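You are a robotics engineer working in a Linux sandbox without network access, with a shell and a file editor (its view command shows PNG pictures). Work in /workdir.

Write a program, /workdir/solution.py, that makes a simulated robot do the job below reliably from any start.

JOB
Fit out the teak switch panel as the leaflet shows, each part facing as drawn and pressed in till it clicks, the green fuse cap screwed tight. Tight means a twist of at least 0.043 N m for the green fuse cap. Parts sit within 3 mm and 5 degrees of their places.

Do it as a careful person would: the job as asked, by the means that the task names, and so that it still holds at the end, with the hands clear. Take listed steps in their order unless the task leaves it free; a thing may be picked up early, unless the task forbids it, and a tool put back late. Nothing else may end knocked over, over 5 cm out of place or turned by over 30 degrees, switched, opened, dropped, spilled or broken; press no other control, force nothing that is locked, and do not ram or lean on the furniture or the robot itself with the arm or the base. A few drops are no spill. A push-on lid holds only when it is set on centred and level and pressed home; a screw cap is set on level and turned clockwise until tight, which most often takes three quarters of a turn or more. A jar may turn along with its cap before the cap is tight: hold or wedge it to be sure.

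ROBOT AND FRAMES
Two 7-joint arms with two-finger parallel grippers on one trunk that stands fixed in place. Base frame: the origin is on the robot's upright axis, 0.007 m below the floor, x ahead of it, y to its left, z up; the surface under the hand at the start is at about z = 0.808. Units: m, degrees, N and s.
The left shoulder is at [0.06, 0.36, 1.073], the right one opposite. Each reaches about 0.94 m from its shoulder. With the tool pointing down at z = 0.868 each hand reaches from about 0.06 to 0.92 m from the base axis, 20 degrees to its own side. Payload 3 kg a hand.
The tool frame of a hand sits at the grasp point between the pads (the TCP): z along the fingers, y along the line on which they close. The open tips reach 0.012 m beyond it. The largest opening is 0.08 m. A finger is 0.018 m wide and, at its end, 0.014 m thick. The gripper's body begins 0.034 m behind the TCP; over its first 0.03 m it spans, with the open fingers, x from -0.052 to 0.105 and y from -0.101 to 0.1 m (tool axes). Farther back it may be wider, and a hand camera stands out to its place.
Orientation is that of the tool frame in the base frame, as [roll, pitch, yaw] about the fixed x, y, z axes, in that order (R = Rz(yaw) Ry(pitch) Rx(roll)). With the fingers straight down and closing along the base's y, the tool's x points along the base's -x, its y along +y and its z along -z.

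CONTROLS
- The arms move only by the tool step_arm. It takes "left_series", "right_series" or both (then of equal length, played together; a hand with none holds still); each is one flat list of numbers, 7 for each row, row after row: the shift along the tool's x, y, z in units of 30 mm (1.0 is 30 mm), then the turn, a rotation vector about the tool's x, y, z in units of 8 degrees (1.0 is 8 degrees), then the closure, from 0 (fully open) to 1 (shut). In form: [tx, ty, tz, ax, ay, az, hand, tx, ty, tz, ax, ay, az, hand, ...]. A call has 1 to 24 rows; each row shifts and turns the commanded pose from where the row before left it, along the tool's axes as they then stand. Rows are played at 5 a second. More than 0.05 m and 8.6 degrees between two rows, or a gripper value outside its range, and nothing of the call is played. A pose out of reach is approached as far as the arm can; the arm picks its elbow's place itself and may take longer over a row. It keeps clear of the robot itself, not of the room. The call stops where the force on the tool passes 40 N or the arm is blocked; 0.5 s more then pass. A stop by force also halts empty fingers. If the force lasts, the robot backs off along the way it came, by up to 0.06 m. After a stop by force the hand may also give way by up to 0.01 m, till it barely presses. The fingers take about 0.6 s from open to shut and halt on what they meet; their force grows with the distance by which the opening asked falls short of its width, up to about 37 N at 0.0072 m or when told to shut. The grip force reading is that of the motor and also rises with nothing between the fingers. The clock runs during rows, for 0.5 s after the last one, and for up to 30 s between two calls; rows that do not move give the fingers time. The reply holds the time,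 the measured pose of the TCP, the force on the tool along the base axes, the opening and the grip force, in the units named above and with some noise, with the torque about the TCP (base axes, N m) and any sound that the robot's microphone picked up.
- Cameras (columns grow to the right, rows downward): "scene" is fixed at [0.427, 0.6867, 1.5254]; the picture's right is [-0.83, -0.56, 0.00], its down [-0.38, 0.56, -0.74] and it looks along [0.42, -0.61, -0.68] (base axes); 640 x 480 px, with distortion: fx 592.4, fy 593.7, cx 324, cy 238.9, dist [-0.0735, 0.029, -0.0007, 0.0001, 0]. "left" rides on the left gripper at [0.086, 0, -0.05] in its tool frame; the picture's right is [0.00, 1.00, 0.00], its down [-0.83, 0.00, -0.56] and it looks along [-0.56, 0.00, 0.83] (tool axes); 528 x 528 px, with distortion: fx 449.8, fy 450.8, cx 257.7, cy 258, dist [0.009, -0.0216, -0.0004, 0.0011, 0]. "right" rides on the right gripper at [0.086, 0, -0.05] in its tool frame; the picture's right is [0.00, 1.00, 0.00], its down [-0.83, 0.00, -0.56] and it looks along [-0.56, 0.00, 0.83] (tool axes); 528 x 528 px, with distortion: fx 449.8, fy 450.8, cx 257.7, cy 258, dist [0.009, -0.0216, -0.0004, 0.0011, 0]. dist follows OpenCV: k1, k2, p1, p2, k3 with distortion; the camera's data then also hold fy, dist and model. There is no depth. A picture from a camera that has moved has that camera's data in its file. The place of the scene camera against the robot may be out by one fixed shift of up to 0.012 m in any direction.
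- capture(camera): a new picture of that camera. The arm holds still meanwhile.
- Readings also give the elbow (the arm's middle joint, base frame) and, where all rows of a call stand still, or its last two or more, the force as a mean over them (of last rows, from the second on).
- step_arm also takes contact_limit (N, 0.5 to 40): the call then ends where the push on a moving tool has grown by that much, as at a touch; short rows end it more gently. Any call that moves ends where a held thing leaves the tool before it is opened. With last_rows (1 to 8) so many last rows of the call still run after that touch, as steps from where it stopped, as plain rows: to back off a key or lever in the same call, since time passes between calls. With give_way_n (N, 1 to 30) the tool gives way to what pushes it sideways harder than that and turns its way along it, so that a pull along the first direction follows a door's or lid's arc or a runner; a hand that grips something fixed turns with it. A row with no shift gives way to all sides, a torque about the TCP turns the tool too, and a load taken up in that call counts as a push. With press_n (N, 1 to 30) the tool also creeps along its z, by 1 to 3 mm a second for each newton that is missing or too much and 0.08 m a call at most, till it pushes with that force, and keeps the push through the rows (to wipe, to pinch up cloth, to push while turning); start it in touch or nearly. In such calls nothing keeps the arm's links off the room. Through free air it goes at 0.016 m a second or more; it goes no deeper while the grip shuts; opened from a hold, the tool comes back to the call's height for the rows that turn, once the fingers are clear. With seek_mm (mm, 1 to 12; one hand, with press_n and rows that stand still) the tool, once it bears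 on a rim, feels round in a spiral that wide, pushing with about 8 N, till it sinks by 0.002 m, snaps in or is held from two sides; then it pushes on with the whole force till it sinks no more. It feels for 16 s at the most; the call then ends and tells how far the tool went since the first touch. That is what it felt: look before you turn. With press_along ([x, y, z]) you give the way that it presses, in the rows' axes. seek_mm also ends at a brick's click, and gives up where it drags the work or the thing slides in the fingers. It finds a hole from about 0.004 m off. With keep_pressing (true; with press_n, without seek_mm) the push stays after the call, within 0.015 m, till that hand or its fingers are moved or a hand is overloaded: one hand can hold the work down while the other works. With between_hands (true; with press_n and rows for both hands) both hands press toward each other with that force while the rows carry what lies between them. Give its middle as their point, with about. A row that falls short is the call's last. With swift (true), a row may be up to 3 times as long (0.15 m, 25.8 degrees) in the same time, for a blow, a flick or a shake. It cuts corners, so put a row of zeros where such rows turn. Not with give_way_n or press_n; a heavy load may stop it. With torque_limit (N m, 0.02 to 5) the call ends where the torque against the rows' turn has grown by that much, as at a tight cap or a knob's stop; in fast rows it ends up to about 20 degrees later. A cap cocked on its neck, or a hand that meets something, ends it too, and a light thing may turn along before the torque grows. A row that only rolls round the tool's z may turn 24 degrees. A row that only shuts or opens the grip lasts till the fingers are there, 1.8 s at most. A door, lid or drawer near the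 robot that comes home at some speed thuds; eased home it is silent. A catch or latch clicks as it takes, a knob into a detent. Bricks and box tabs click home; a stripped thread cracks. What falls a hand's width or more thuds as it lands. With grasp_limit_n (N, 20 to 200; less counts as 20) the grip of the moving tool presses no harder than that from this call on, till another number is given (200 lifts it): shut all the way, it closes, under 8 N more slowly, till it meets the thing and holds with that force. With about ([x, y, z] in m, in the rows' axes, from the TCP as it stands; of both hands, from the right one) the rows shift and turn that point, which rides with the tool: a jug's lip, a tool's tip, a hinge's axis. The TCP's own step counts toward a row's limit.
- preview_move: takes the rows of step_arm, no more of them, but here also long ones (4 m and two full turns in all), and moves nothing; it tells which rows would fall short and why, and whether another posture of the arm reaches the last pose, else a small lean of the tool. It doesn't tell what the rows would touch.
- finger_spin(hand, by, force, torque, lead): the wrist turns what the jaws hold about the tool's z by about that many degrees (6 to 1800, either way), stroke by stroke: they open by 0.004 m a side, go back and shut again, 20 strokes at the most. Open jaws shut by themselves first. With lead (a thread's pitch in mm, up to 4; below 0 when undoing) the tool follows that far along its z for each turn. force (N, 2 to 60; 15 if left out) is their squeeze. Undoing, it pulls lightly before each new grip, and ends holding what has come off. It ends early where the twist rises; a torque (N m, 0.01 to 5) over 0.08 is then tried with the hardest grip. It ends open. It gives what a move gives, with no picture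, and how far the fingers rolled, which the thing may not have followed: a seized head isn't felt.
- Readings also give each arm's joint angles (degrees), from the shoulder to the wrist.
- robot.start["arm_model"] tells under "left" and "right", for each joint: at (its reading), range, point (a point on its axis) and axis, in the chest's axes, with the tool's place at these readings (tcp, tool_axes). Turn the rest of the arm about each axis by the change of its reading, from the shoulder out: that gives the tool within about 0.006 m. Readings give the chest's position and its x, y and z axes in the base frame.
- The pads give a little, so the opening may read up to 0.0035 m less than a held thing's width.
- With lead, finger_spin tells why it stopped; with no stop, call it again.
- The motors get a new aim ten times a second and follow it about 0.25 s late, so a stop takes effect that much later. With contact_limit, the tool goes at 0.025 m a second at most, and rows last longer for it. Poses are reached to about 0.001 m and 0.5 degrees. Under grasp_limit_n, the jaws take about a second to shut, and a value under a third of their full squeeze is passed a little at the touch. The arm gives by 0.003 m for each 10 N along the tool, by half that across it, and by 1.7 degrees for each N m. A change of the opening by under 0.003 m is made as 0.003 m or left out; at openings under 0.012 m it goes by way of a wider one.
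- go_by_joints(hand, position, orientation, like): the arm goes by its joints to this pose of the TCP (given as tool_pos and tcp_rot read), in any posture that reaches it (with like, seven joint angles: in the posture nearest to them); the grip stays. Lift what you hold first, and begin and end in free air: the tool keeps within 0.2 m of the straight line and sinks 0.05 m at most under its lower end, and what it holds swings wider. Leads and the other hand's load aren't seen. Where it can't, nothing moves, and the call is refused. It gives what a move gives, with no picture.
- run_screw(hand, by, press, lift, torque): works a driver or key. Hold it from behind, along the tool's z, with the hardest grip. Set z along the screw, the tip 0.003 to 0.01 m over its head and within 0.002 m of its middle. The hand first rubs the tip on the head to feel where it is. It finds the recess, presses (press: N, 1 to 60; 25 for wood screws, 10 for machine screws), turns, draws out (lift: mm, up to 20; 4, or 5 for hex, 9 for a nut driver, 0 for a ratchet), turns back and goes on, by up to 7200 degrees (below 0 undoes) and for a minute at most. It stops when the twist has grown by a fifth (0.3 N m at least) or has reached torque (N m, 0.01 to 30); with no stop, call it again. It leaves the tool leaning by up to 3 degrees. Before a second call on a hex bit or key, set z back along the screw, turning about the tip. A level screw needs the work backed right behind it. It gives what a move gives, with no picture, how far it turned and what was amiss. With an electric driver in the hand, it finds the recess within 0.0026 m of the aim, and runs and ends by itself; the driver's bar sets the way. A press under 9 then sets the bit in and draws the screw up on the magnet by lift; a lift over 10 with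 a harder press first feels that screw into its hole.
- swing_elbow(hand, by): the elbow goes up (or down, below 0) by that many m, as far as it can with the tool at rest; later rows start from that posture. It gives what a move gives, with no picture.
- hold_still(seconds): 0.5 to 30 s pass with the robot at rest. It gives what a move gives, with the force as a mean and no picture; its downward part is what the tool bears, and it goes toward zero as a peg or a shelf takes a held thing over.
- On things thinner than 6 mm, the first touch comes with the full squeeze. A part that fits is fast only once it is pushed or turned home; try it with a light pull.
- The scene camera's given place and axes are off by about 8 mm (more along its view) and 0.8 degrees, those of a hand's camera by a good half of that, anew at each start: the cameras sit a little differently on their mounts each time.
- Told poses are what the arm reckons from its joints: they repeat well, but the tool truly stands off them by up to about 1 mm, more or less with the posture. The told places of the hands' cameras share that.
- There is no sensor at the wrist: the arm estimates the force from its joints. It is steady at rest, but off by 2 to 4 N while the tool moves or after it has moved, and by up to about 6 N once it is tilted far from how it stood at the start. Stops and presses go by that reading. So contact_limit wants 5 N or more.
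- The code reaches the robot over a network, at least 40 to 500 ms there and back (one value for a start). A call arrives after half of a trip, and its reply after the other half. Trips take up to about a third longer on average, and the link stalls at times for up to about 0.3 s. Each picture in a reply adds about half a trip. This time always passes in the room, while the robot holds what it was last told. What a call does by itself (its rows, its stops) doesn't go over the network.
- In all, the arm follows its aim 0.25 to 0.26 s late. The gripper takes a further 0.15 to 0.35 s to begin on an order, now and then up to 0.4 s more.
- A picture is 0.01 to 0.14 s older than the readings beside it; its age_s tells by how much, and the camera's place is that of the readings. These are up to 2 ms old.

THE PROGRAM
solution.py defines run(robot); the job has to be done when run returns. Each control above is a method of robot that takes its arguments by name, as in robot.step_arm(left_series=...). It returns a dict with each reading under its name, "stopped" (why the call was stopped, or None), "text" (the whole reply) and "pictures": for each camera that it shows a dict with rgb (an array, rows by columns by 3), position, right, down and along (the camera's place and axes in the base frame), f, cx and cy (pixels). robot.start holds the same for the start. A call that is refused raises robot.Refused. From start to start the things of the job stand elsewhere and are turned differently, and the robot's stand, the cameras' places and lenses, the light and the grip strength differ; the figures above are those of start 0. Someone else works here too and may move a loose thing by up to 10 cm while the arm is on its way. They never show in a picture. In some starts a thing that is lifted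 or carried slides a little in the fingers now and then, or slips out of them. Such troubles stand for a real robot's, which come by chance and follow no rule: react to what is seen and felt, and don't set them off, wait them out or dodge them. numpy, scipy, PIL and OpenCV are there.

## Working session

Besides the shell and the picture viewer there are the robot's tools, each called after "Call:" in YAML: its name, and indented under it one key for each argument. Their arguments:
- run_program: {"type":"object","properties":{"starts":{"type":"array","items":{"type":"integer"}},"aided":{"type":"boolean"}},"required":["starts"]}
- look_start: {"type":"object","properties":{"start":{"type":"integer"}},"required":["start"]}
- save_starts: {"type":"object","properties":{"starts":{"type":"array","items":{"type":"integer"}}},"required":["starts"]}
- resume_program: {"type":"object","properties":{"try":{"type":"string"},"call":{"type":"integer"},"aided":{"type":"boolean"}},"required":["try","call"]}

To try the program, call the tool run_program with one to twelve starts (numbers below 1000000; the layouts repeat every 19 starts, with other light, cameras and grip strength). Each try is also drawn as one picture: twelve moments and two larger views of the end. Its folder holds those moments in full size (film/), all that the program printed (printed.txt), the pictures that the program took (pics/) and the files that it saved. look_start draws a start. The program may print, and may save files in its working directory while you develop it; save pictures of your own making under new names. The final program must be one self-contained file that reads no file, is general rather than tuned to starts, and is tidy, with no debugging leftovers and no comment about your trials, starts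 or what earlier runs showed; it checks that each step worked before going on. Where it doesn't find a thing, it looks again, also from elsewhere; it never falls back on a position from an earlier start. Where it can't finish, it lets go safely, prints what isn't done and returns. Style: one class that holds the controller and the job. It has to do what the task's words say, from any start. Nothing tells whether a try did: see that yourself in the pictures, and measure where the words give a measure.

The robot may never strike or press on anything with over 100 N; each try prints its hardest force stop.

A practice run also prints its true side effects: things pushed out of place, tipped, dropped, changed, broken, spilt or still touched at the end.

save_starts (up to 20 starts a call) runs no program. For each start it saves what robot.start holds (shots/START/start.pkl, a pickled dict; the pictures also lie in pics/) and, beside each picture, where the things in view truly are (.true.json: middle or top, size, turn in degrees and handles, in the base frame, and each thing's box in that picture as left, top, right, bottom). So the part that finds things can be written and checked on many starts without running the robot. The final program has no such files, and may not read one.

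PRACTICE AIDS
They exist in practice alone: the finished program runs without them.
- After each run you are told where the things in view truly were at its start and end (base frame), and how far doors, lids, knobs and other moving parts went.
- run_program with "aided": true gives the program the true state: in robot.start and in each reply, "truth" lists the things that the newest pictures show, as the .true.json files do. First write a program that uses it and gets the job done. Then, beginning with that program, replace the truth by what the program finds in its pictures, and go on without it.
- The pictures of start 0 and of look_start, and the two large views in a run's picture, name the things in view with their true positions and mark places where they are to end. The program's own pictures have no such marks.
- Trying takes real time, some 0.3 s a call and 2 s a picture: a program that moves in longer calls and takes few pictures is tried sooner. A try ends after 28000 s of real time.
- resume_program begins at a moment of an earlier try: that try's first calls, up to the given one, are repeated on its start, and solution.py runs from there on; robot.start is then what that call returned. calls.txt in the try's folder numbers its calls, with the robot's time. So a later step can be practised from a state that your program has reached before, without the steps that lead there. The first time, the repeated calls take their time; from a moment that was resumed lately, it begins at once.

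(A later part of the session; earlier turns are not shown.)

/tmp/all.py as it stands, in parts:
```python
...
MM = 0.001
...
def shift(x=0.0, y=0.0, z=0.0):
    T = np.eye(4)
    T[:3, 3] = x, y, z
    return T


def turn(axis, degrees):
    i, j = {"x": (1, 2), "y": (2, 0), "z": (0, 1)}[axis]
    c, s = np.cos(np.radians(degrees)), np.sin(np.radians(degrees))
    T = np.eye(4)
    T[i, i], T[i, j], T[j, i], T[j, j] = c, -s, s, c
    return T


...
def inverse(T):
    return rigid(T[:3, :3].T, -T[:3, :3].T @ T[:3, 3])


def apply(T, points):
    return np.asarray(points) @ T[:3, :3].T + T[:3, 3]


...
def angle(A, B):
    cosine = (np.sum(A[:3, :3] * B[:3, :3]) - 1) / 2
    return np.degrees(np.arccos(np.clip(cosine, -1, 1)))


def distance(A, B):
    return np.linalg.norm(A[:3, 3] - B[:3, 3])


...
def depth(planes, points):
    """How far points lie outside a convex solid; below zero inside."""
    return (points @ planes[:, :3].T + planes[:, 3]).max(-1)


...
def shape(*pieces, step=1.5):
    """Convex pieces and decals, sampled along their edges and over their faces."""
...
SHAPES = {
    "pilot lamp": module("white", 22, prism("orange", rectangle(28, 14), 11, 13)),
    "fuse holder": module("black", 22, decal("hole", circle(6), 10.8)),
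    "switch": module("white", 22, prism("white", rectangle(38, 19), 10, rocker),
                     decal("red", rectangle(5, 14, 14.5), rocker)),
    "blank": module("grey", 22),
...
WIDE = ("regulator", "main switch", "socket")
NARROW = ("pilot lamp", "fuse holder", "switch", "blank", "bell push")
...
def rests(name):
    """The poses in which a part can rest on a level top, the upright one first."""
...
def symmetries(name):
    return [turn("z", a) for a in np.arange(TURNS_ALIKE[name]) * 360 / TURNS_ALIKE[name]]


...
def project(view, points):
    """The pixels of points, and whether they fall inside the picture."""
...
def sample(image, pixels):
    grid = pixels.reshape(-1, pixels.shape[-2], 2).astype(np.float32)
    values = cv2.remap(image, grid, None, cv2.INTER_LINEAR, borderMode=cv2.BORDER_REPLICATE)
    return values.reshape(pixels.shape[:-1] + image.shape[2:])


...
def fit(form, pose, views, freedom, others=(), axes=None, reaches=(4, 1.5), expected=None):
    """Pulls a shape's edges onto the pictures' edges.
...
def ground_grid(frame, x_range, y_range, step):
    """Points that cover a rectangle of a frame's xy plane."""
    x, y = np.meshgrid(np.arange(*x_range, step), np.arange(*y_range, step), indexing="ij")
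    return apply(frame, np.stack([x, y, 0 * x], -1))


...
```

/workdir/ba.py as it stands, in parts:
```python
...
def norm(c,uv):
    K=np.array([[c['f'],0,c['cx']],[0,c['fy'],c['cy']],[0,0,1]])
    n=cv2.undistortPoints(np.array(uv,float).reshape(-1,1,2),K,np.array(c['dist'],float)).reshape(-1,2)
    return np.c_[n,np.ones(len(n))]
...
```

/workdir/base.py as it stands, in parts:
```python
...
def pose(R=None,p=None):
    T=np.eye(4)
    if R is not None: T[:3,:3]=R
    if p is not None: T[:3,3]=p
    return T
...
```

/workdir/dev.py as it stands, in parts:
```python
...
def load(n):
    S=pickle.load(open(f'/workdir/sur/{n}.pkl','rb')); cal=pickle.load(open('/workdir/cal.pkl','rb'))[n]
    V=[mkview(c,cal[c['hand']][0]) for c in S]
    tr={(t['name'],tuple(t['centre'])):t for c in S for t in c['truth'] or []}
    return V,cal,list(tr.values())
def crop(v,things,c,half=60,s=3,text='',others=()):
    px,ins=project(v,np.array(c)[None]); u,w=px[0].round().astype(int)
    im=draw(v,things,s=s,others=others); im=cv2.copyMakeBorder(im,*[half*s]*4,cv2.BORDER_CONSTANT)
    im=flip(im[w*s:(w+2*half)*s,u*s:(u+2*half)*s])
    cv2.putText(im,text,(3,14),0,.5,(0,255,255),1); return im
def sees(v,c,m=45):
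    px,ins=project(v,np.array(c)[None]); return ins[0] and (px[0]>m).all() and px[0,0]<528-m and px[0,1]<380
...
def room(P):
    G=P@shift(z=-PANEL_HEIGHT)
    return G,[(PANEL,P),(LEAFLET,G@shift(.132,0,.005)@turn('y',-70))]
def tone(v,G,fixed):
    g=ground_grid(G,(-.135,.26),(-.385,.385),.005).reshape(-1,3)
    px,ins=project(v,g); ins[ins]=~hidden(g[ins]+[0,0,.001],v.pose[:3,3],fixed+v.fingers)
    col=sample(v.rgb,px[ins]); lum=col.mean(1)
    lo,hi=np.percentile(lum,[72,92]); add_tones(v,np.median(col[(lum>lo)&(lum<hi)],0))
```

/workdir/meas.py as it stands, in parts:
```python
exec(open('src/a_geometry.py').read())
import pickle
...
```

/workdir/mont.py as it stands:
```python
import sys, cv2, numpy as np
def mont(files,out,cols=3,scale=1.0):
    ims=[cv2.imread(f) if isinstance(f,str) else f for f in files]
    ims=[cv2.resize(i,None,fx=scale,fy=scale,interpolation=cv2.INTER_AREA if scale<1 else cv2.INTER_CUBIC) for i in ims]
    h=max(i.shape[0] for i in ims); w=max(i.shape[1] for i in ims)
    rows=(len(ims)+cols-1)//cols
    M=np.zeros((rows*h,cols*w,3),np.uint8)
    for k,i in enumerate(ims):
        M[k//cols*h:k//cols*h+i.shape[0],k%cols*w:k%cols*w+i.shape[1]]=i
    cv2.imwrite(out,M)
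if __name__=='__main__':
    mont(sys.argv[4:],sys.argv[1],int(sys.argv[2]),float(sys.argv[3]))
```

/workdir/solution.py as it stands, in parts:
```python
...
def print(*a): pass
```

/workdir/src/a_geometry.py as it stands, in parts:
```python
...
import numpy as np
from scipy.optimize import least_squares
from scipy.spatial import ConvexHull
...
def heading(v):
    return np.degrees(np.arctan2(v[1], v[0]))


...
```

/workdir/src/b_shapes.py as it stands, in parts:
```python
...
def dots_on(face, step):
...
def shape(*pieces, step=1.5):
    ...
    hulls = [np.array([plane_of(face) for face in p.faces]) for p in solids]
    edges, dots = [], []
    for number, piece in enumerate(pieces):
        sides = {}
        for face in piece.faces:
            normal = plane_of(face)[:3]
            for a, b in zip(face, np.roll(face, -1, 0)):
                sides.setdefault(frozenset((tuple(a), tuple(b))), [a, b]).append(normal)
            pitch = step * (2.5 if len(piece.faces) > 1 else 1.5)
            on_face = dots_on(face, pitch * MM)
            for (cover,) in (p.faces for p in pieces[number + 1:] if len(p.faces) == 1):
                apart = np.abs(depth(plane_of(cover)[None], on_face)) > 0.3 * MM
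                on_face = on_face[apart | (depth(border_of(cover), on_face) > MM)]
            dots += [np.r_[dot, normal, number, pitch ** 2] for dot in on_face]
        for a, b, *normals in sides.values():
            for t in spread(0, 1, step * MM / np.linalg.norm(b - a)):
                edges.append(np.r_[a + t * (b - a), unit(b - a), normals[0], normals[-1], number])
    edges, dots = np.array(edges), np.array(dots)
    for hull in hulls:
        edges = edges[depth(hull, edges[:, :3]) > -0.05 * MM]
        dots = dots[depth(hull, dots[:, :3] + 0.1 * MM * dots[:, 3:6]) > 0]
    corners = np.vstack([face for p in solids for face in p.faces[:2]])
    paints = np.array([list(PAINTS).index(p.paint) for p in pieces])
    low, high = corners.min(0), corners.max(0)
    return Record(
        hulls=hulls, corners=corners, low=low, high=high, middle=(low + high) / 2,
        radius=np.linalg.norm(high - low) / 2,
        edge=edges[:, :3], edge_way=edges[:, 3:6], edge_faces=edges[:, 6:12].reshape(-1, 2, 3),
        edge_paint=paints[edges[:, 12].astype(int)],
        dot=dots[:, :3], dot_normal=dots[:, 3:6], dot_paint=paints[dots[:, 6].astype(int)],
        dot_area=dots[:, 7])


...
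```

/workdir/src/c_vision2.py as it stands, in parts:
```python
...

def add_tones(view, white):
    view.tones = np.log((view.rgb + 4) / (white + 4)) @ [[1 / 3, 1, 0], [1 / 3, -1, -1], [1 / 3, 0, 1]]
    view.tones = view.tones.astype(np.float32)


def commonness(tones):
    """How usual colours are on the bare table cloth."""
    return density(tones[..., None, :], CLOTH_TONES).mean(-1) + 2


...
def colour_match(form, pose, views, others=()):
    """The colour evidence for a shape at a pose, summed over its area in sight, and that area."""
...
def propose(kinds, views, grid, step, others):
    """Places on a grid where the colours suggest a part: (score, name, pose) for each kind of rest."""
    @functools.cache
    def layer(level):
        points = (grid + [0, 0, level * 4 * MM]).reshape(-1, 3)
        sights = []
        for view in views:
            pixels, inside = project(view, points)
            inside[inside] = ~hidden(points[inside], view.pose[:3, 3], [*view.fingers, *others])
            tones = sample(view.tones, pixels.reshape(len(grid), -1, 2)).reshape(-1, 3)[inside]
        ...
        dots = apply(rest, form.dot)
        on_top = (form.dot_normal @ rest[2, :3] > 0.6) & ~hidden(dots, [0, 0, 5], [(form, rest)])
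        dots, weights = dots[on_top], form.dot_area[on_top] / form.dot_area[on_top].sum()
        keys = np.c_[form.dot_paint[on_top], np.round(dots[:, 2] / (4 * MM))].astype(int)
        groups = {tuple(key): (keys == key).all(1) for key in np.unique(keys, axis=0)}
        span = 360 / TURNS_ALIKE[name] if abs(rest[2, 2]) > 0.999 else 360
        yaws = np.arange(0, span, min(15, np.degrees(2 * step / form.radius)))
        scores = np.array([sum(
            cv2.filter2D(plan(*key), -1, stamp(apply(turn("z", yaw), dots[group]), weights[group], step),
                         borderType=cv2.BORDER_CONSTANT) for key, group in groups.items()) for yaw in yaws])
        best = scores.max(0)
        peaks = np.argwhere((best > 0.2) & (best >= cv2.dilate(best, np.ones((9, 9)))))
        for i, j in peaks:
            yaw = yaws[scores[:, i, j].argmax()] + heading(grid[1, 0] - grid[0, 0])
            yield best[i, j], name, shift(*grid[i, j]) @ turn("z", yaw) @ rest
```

View /workdir/v/a.png

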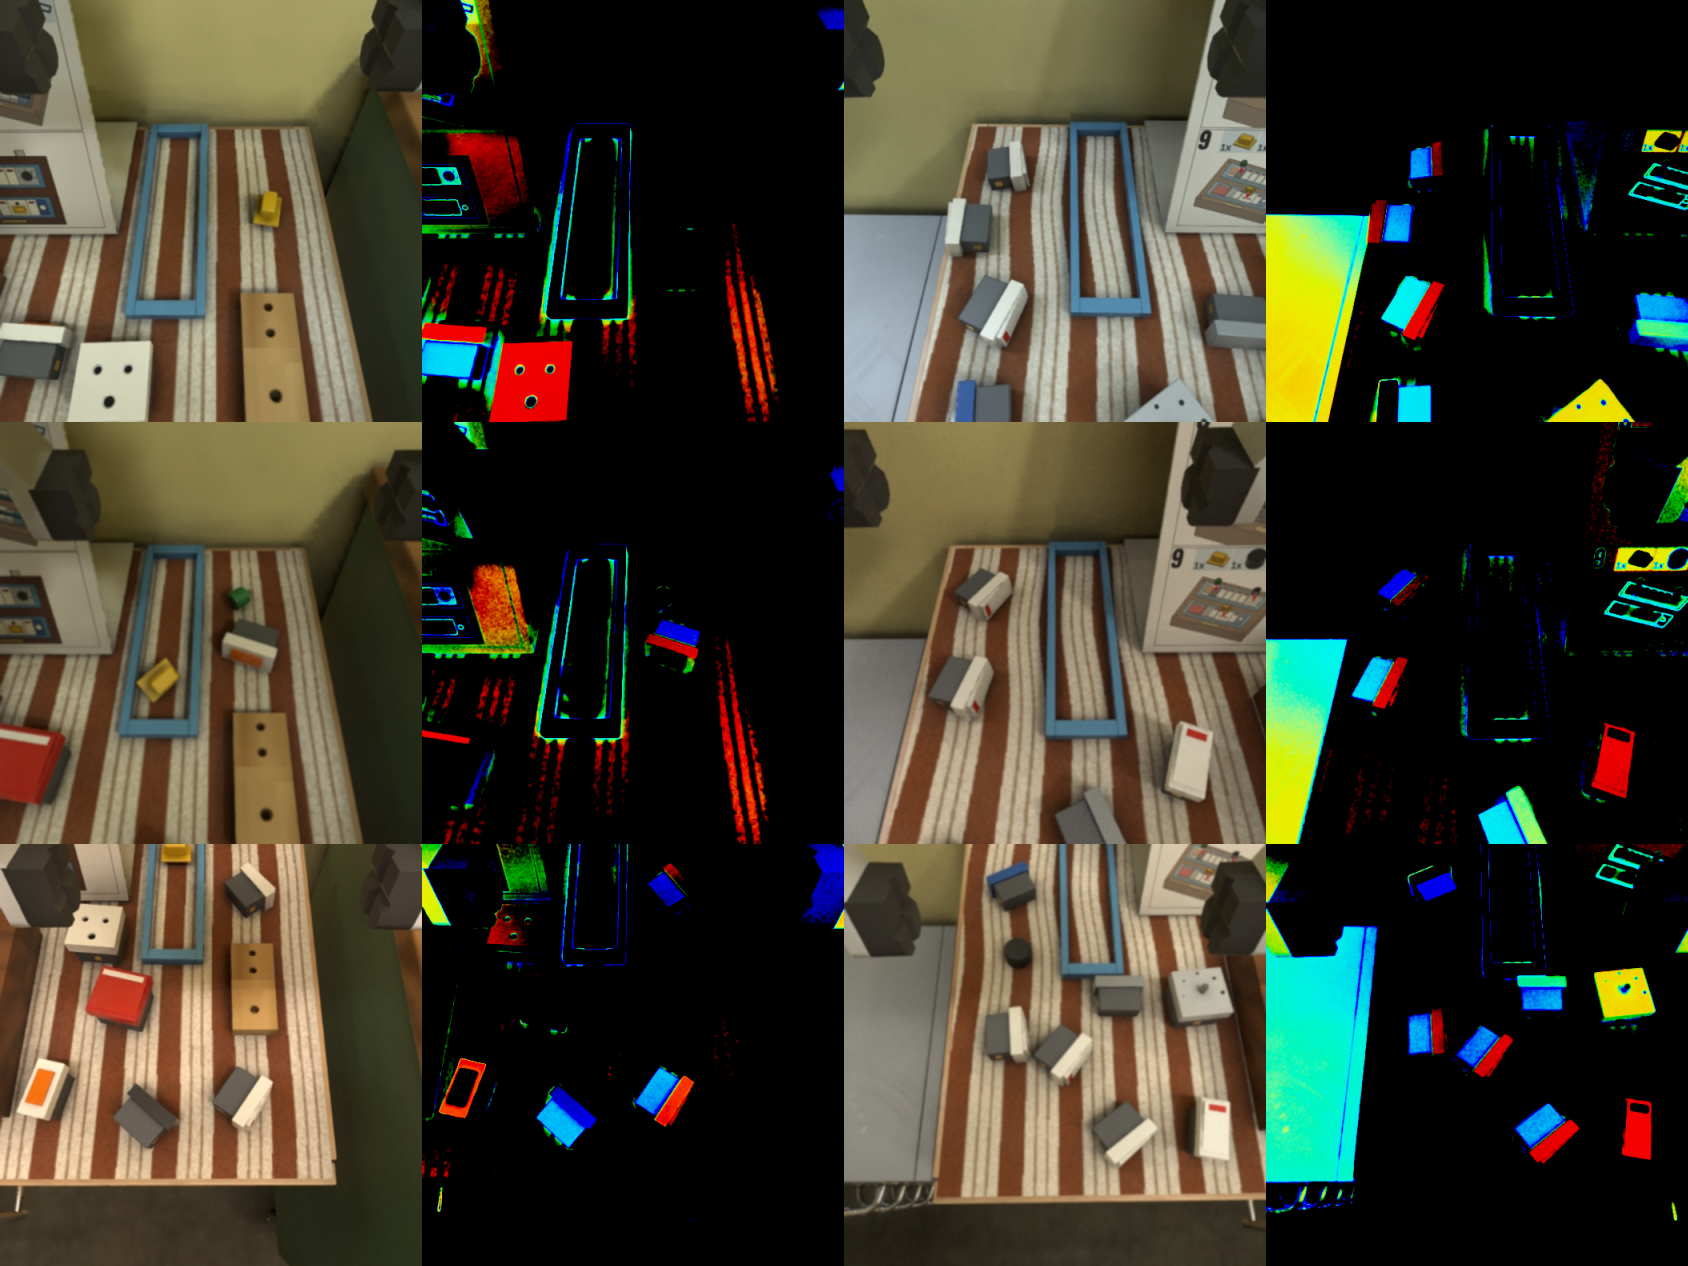

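```bash
cd /workdir && python - <<'E'
s=open('src/c_vision2.py').read()
a=s.index('def add_tones'); b=s.index('def commonness')
s=s[:a]+'''def tones_of(rgb, cloth_pixels):
    """A picture's colours against the cream of the cloth, which changes smoothly with the light."""
    tones = np.log(rgb + 4) @ np.float32([[1 / 3, 1, 0], [1 / 3, -1, -1], [1 / 3, 0, 1]])
    v, u = np.indices(rgb.shape[:2], np.float32) / len(rgb) * 2 - 1
    terms = np.dstack([30 + 0 * u, u, v, u * u, u * v, v * v])
    at = tuple(cloth_pixels[:, ::-1].round().astype(int).T)
    cloth, known = tones[at], terms[at]
    low, high = np.percentile(cloth[:, 0], [70, 90], method="nearest")
    cream = np.median(cloth[(cloth[:, 0] >= low) & (cloth[:, 0] <= high)], axis=0)
    for slack in (2, 1.7, 1.4, 1.2, 1, 1):
        weighted = known.T * np.exp(-0.5 * (((cloth - cream) / [0.14, 0.02, 0.025] / slack) ** 2).sum(1))
        light = np.linalg.solve(weighted @ known + 2 * np.eye(6), weighted @ cloth)
        cream = known @ light + [0.04, 0, 0]
    return tones - terms @ light.astype(np.float32)


'''+s[b:]
s+='''def overlap(part, other):
    """Whether two parts would take up the same room."""
    for a, b in ((part, other), (other, part)):
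        inner = a.form.dot - 2.5 * MM * a.form.dot_normal
        points = apply(inverse(b.pose) @ a.pose, inner)
        if sum((depth(hull, points) < 0).sum() for hull in b.form.hulls) > 3:
            return True
    return False


def examine(name, pose, views, others, freedom=(5, 5, 1, 2.5, 2.5, 10), reaches=(4, 2, 1.2)):
    """Fits a part near a pose and rates how well its edges and colours agree with the pictures."""
    form = SHAPES[name]
    middle = apply(pose, form.middle)
    views = [view for view in views if project(view, apply(pose, form.corners))[1].any()]
    part = fit(form, pose, views, freedom, others, shift(*middle), reaches)
    part.name, part.form = name, form
    colour, part.sight = colour_match(form, part.pose, views, others)
    part.colour = colour / (part.sight + 50)
    part.merit = colour + 1.5 * (part.support - 0.45) * part.sight
    return part


'''
open('src/c_vision2.py','w').write(s)
s=open('dev.py').read()
a=s.index("    col=sample(v.rgb,px[ins]); lum")
s=s[:a]+"    v.tones=tones_of(v.rgb,px[ins])\n"
open('dev.py','w').write(s)
E
cat > t_det.py <<'E'
from dev import *
R=pickle.load(open('refined.pkl','rb'))
NEED={k:1 for k in SHAPES}|{'switch':6,'cover frame':2}
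mid=lambda k,p:apply(p,SHAPES[k].middle)
def go(n):
    V,cal,tr=load(n); G,fixed=room(cal['right'][1]); t=time.time()
    for v in V: tone(v,G,fixed)
    kinds=[(k,r) for k in SHAPES for r in rests(k) if r[2,2]>.99 or (k in NARROW and abs(r[2,1])>.9) or (k=='fuse cap' and abs(r[2,2])<.1)]
    grid=ground_grid(G,(-.17,.3),(-.42,.42),.003)
    C=[c for c in propose(kinds,V,grid,.003,fixed) if (abs(apply(inverse(G),mid(*c[1:]))[:2]-[.064,0])<[.212,.402]).all()]; t1=time.time()-t
    E=[]
    for s,k,p in C:
        c=shift(*mid(k,p))
        for a in ((0,90,180,270) if k in WIDE else (0,180) if (k in('switch','block') and p[2,2]>.9) else (0,60,120,180,240,300) if k=='fuse cap' else (0,)):
            E.append(examine(k,c@turn('z',a)@inverse(c)@p,V,fixed))
    E.sort(key=lambda e:-e.merit); out=[]; rest=[]
    for e in E:
        ov=[o for o in out if distance(o.pose,e.pose)<.15 and overlap(o,e)]
        for o in ov:
            if o.name!=e.name or min(angle(o.pose@S,e.pose) for S in symmetries(o.name))>30: o.rival=max(o.rival,(e.merit/o.merit,e.name))
        if not ov: e.rival=(0,''); out.append(e)
    txt=f'{n} cands {len(C)} {len(E)} {t1:.0f}s {time.time()-t:.0f}s\n'
    cnt={}; keep=[]
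    for e in sorted(out,key=lambda e:-e.colour-e.support):
        cnt[e.name]=cnt.get(e.name,0)+1
        tr_=[(k,p) for k,p in R[n] if np.linalg.norm(mid(k,p)-mid(e.name,e.pose))<.006]
        good=any(k==e.name and min(angle(p@S,e.pose) for S in symmetries(k))<12 for k,p in tr_) or (e.name in('block','knob','socket guard') and cnt[e.name]==1)
        if good: keep.append(e)
        if (good and (e.colour<.35 or e.support<.5 or e.rival[0]>.95)) or (not good and (tr_ or e.colour+e.support>.6)):
            txt+='   %s %s col %.2f sup %.2f sight %d rival %.2f %s at %s up %.1f\n'%('ok ' if good else 'BAD' if tr_ else 'fp ',e.name,e.colour,e.support,e.sight,*e.rival,(apply(inverse(G),e.pose[:3,3])[:2]*1000).round(),e.pose[2,2])
    return txt+(f'   KEPT {len(keep)}\n' if len(keep)!=19 else ''),[(e.name,e.pose) for e in keep]
if __name__=='__main__':
    from multiprocessing import Pool
    cv2.setNumThreads(1); ns=list(map(int,sys.argv[1:])) or range(19)
    r=Pool(2).map(go,ns,1); print(''.join(t for t,k in r))
    if len(ns)==19: pickle.dump({n:k for n,(t,k) in zip(ns,r)},open('found.pkl','wb'))
E
OMP_NUM_THREADS=1 python t_det.py 0 1 3 16
```

```text
0 cands 66 90 5s 11s
   ok  socket col 0.45 sup 0.75 sight 23790 rival 0.97 socket at [  79. -189.] up 1.0
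1 cands 78 100 5s 11s
   ok  socket col 0.31 sup 0.57 sight 19612 rival 0.95 socket at [  10. -232.] up 1.0
   fp  fuse cap col 0.41 sup 0.45 sight 2973 rival 0.13 fuse cap at [ -36. -185.] up 0.1
   KEPT 18
3 cands 69 92 5s 11s
   ok  regulator col 0.62 sup 0.69 sight 24057 rival 0.95 socket at [ 90. 186.] up 1.0
   ok  socket col 0.57 sup 0.59 sight 22775 rival 0.95 socket at [  -2. -182.] up 1.0
   ok  switch col 0.28 sup 0.62 sight 9841 rival 0.69 blank at [178. 370.] up 0.1
16 cands 56 81 5s 10s
   ok  regulator col 0.63 sup 0.59 sight 12560 rival 0.99 socket at [-79. 183.] up 1.0
   ok  socket col 0.52 sup 0.63 sight 12930 rival 0.96 socket at [ -79. -201.] up 1.0
   ok  pilot lamp col 0.26 sup 0.59 sight 11932 rival 0.33 switch at [ 134. -332.] up 0.1
   ok  switch col 0.29 sup 0.53 sight 7794 rival 0.69 switch at [193. 350.] up 0.1
   ok  socket guard col 0.42 sup 0.31 sight 5665 rival 0.00  at [ 103. -255.] up 1.0
```

```bash
cd /workdir && python - <<'E'
s=open('src/c_vision2.py').read()
a=s.index("        best = scores.max(0)"); b=s.index("def overlap")
s=s[:a]+'''        bar = np.maximum(0.2, 0.8 * maximum_filter(scores.max(0), 9))
        peaks = scores >= np.maximum(bar, maximum_filter(scores, 5, mode="wrap"))
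        for k, i, j in np.argwhere(peaks):
            yield name, shift(*grid[i, j]) @ turn("z", yaws[k] + heading(grid[1, 0] - grid[0, 0])) @ rest


'''+s[b:]
s=s.replace("suggest a part: (score, name, pose) for each kind of rest.","suggest a part in one of the given kinds of rest.")
open('src/c_vision2.py','w').write(s)
s=open('src/a_geometry.py').read()
s=s.replace("from scipy.optimize","from scipy.ndimage import maximum_filter\nfrom scipy.optimize")
open('src/a_geometry.py','w').write(s)
s=open('src/b_shapes.py').read()
s=s.replace("""            pitch = step * (2.5 if len(piece.faces) > 1 else 1.5)
            on_face = dots_on(face, pitch * MM)
""","""            on_face = dots_on(face, step * MM * (2.5 if len(piece.faces) > 1 else 1))
""").replace("number, pitch ** 2]","number]").replace("dot_area=dots[:, 7]","dot_area=(2.5 * step) ** 2")
open('src/b_shapes.py','w').write(s)
s=open('t_det.py').read()
a=s.index("    E=[]"); b=s.index("    E.sort")
s=s[:a]+"    E=[examine(k,p,V,fixed) for k,p in C]\n"+s[b:]
s=s.replace("mid(*c[1:])","mid(*c)").replace("e.colour<.35","e.colour<.3").replace(">.95))",">.93))")
open('t_det.py','w').write(s)
E
OMP_NUM_THREADS=1 python t_det.py
```

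```text
multiprocessing.pool.RemoteTraceback: 
"""
Traceback (most recent call last):
  File "/workdir/t_det.py", line 10, in go
    C=[c for c in propose(kinds,V,grid,.003,fixed) if (abs(apply(inverse(G),mid(*c))[:2]-[.064,0])<[.212,.402]).all()]; t1=time.time()-t
                  ~~~~~~~^^^^^^^^^^^^^^^^^^^^^^^^^
  File "/tmp/all.py", line 529, in propose
    dots, weights = dots[on_top], form.dot_area[on_top] / form.dot_area[on_top].sum()
                                  ~~~~~~~~~~~~~^^^^^^^^
TypeError: 'float' object is not subscriptable
"""

The above exception was the direct cause of the following exception:

Traceback (most recent call last):
  File "/workdir/t_det.py", line 31, in <module>
    r=Pool(2).map(go,ns,1); print(''.join(t for t,k in r))
TypeError: 'float' object is not subscriptable
```

```bash
cd /workdir && python - <<'E'
s=open('src/c_vision2.py').read()
s=s.replace("dots, weights = dots[on_top], form.dot_area[on_top] / form.dot_area[on_top].sum()","dots = dots[on_top]").replace("weights[group], step)","1 / len(dots), step)")
open('src/c_vision2.py','w').write(s)
E
OMP_NUM_THREADS=1 python t_det.py
```

```text
0 cands 82 82 5s 10s
   ok  socket col 0.45 sup 0.75 sight 23790 rival 0.97 socket at [  79. -189.] up 1.0
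1 cands 99 99 5s 11s
   ok  fuse cap col 0.45 sup 0.47 sight 2953 rival 0.87 fuse cap at [ -41. -170.] up -0.0
   ok  socket col 0.31 sup 0.57 sight 19612 rival 0.95 socket at [  10. -232.] up 1.0
2 cands 82 82 5s 10s
   ok  regulator col 0.68 sup 0.63 sight 17609 rival 0.95 socket at [ 10. 260.] up 1.0
   ok  socket col 0.39 sup 0.61 sight 19320 rival 0.96 socket at [  15. -234.] up 1.0
   KEPT 18
3 cands 94 94 5s 12s
   ok  regulator col 0.57 sup 0.69 sight 25494 rival 0.95 socket at [ 90. 186.] up 1.0
   ok  socket col 0.57 sup 0.59 sight 22775 rival 0.95 socket at [  -2. -182.] up 1.0
   ok  switch col 0.29 sup 0.62 sight 11412 rival 0.58 blank at [178. 370.] up 0.1
4 cands 80 80 5s 10s
   ok  socket col 0.21 sup 0.74 sight 14161 rival 0.96 socket at [   8. -262.] up 1.0
5 cands 95 95 5s 10s
   ok  socket col 0.32 sup 0.67 sight 15640 rival 0.96 socket at [   1. -267.] up 1.0
6 cands 99 99 5s 10s
   ok  socket col 0.54 sup 0.66 sight 11342 rival 0.94 socket at [ -32. -262.] up 1.0
7 cands 94 94 5s 11s
   ok  socket col 0.47 sup 0.79 sight 18632 rival 0.96 socket at [  38. -171.] up 1.0
   fp  fuse holder col 0.48 sup 0.16 sight 1440 rival 0.45 knob at [224. 153.] up 1.0
8 cands 87 87 5s 9s
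   ok  socket col 0.41 sup 0.72 sight 16714 rival 0.96 socket at [  16. -252.] up 1.0
   BAD pilot lamp col 0.03 sup 0.60 sight 12892 rival 0.00  at [ 116. -336.] up 0.1
   KEPT 18
9 cands 93 93 5s 10s
   BAD fuse cap col 0.54 sup 0.54 sight 1740 rival 0.74 fuse cap at [ -68. -387.] up -0.0
   ok  main switch col 0.45 sup 0.47 sight 24207 rival 0.00  at [   1. -171.] up 1.0
   KEPT 18
10 cands 87 87 5s 10s
   KEPT 17
11 cands 103 103 5s 11s
   ok  pilot lamp col 0.71 sup 0.65 sight 15981 rival 0.98 switch at [  92. -186.] up 0.1
   ok  socket col 0.62 sup 0.63 sight 14525 rival 0.95 socket at [   7. -264.] up 1.0
   ok  socket guard col 0.44 sup 0.29 sight 5630 rival 0.00  at [ 126. -251.] up 1.0
12 cands 70 70 5s 9s
   ok  socket col 0.48 sup 0.77 sight 14859 rival 0.98 socket at [ 180. -340.] up 1.0
13 cands 84 84 5s 10s
   ok  socket col 0.41 sup 0.63 sight 16213 rival 0.96 socket at [  10. -250.] up 1.0
14 cands 90 90 5s 10s
   ok  switch col 0.73 sup 0.64 sight 11978 rival 0.95 pilot lamp at [ 97. 350.] up 0.1
   ok  fuse cap col 0.49 sup 0.62 sight 2317 rival 1.00 fuse cap at [  86. -160.] up -0.0
   ok  socket col 0.37 sup 0.73 sight 13930 rival 0.96 socket at [   8. -266.] up 1.0
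15 cands 76 76 5s 9s
   ok  switch col 0.70 sup 0.63 sight 12022 rival 0.94 pilot lamp at [ 66. 348.] up 0.1
   ok  socket col 0.51 sup 0.71 sight 14044 rival 0.96 socket at [  -6. -262.] up 1.0
   fp  fuse cap col 0.33 sup 0.38 sight 2667 rival 0.82 fuse cap at [ 115. -352.] up -0.1
   KEPT 17
16 cands 72 72 5s 9s
   ok  regulator col 0.58 sup 0.59 sight 13316 rival 0.99 socket at [-79. 183.] up 1.0
   ok  socket col 0.52 sup 0.63 sight 12930 rival 0.96 socket at [ -79. -201.] up 1.0
   ok  pilot lamp col 0.26 sup 0.59 sight 11932 rival 0.13 switch at [ 134. -332.] up 0.1
   ok  switch col 0.28 sup 0.53 sight 8769 rival 0.48 pilot lamp at [193. 350.] up 0.1
   ok  socket guard col 0.42 sup 0.31 sight 5665 rival 0.00  at [ 103. -255.] up 1.0
17 cands 93 93 5s 11s
   ok  socket col 0.50 sup 0.74 sight 17412 rival 0.97 socket at [ -28. -198.] up 1.0
18 cands 82 82 5s 11s
   ok  regulator col 0.62 sup 0.71 sight 23473 rival 0.95 socket at [ 80. 169.] up 1.0
   ok  socket col 0.46 sup 0.64 sight 17597 rival 0.96 socket at [  17. -258.] up 1.0
```

```bash
cd /workdir && cat > t_miss.py <<'E'
from dev import *
R=pickle.load(open('refined.pkl','rb')); F=pickle.load(open('found.pkl','rb')); I=[]
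for n in range(19):
    miss=[(k,p) for k,p in R[n] if not any(a==k and distance(p,b)<.01 for a,b in F[n])]
    if len(F[n])!=19: print(n,[k for k in SHAPES if k not in dict(F[n])],[k for k,p in miss])
    if not miss: continue
    V,cal,tr=load(n); G,fixed=room(cal['right'][1])
    for k,p in miss:
        f=SHAPES[k]
        for v in [v for v in V if sees(v,p[:3,3],10)][-4:]:
            tone(v,G,fixed); m=(f.dot_normal@p[2,:3]>.8)&(f.dot_paint==f.dot_paint[0])
            t=np.median(sample(v.tones,project(v,apply(p,f.dot[m]))[0]),0)
            I.append(crop(v,[],p[:3,3],75,2,str(t.round(2))))
mont(I,'v/a.png',6)
E
python t_miss.py
```

```text
2 ['pilot lamp'] ['pilot lamp']
8 [] ['switch']
9 ['fuse cap'] ['fuse cap']
10 ['socket'] ['switch', 'socket']Traceback (most recent call last):
  File "/workdir/t_miss.py", line 12, in <module>
    t=np.median(sample(v.tones,project(v,apply(p,f.dot[m]))[0]),0)
                ~~~~~~^^^^^^^^^^^^^^^^^^^^^^^^^^^^^^^^^^^^^^^^^
  File "/tmp/all.py", line 296, in sample
    grid = pixels.reshape(-1, pixels.shape[-2], 2).astype(np.float32)
           ~~~~~~~~~~~~~~^^^^^^^^^^^^^^^^^^^^^^^^^
ValueError: cannot reshape array of size 0 into shape (0,2)
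```

View /workdir/v/a.png

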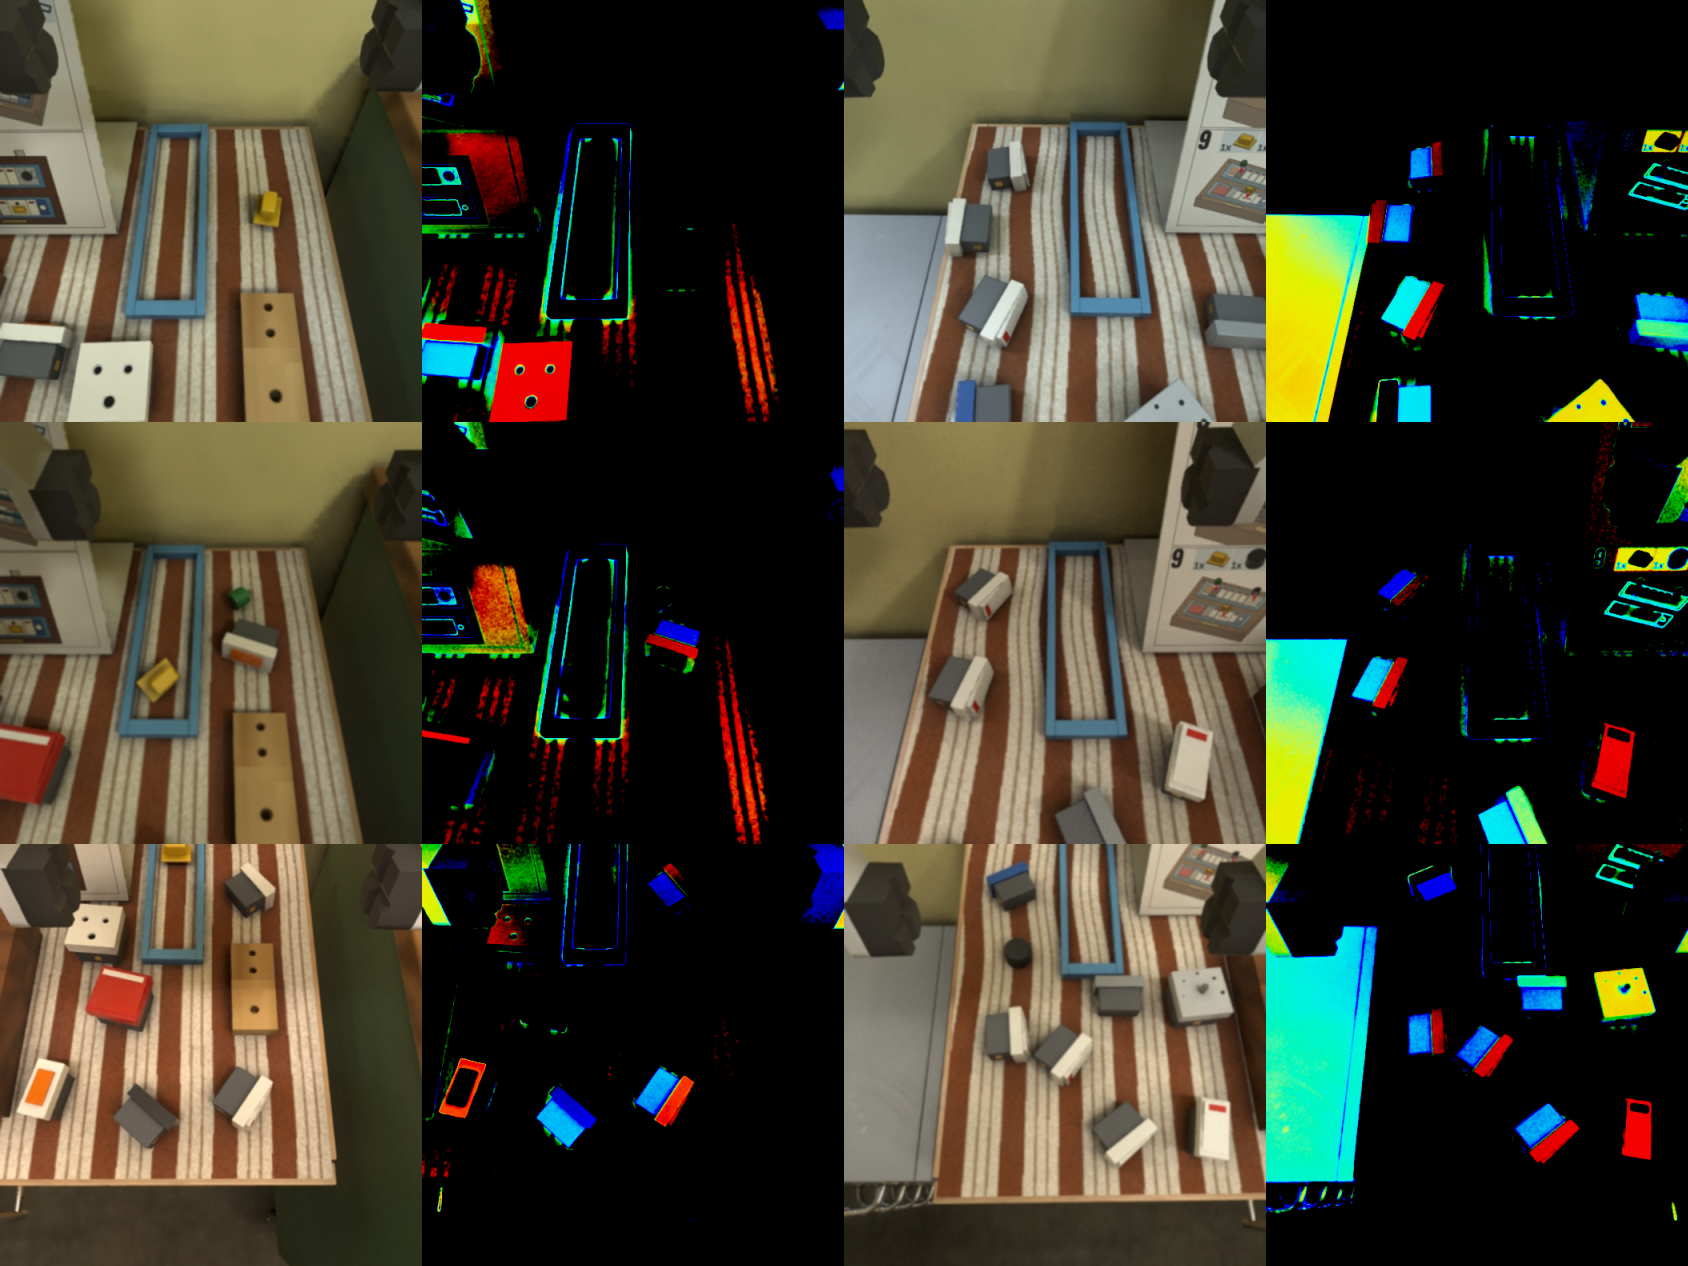

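```bash
cd /workdir && sed -i 's/&(f.dot_paint==f.dot_paint\[0\])//' t_miss.py && python t_miss.py
```

```text
2 ['pilot lamp'] ['pilot lamp']
8 [] ['switch']
9 ['fuse cap'] ['fuse cap']
10 ['socket'] ['switch', 'socket']
15 ['fuse cap'] ['switch', 'fuse cap']
```

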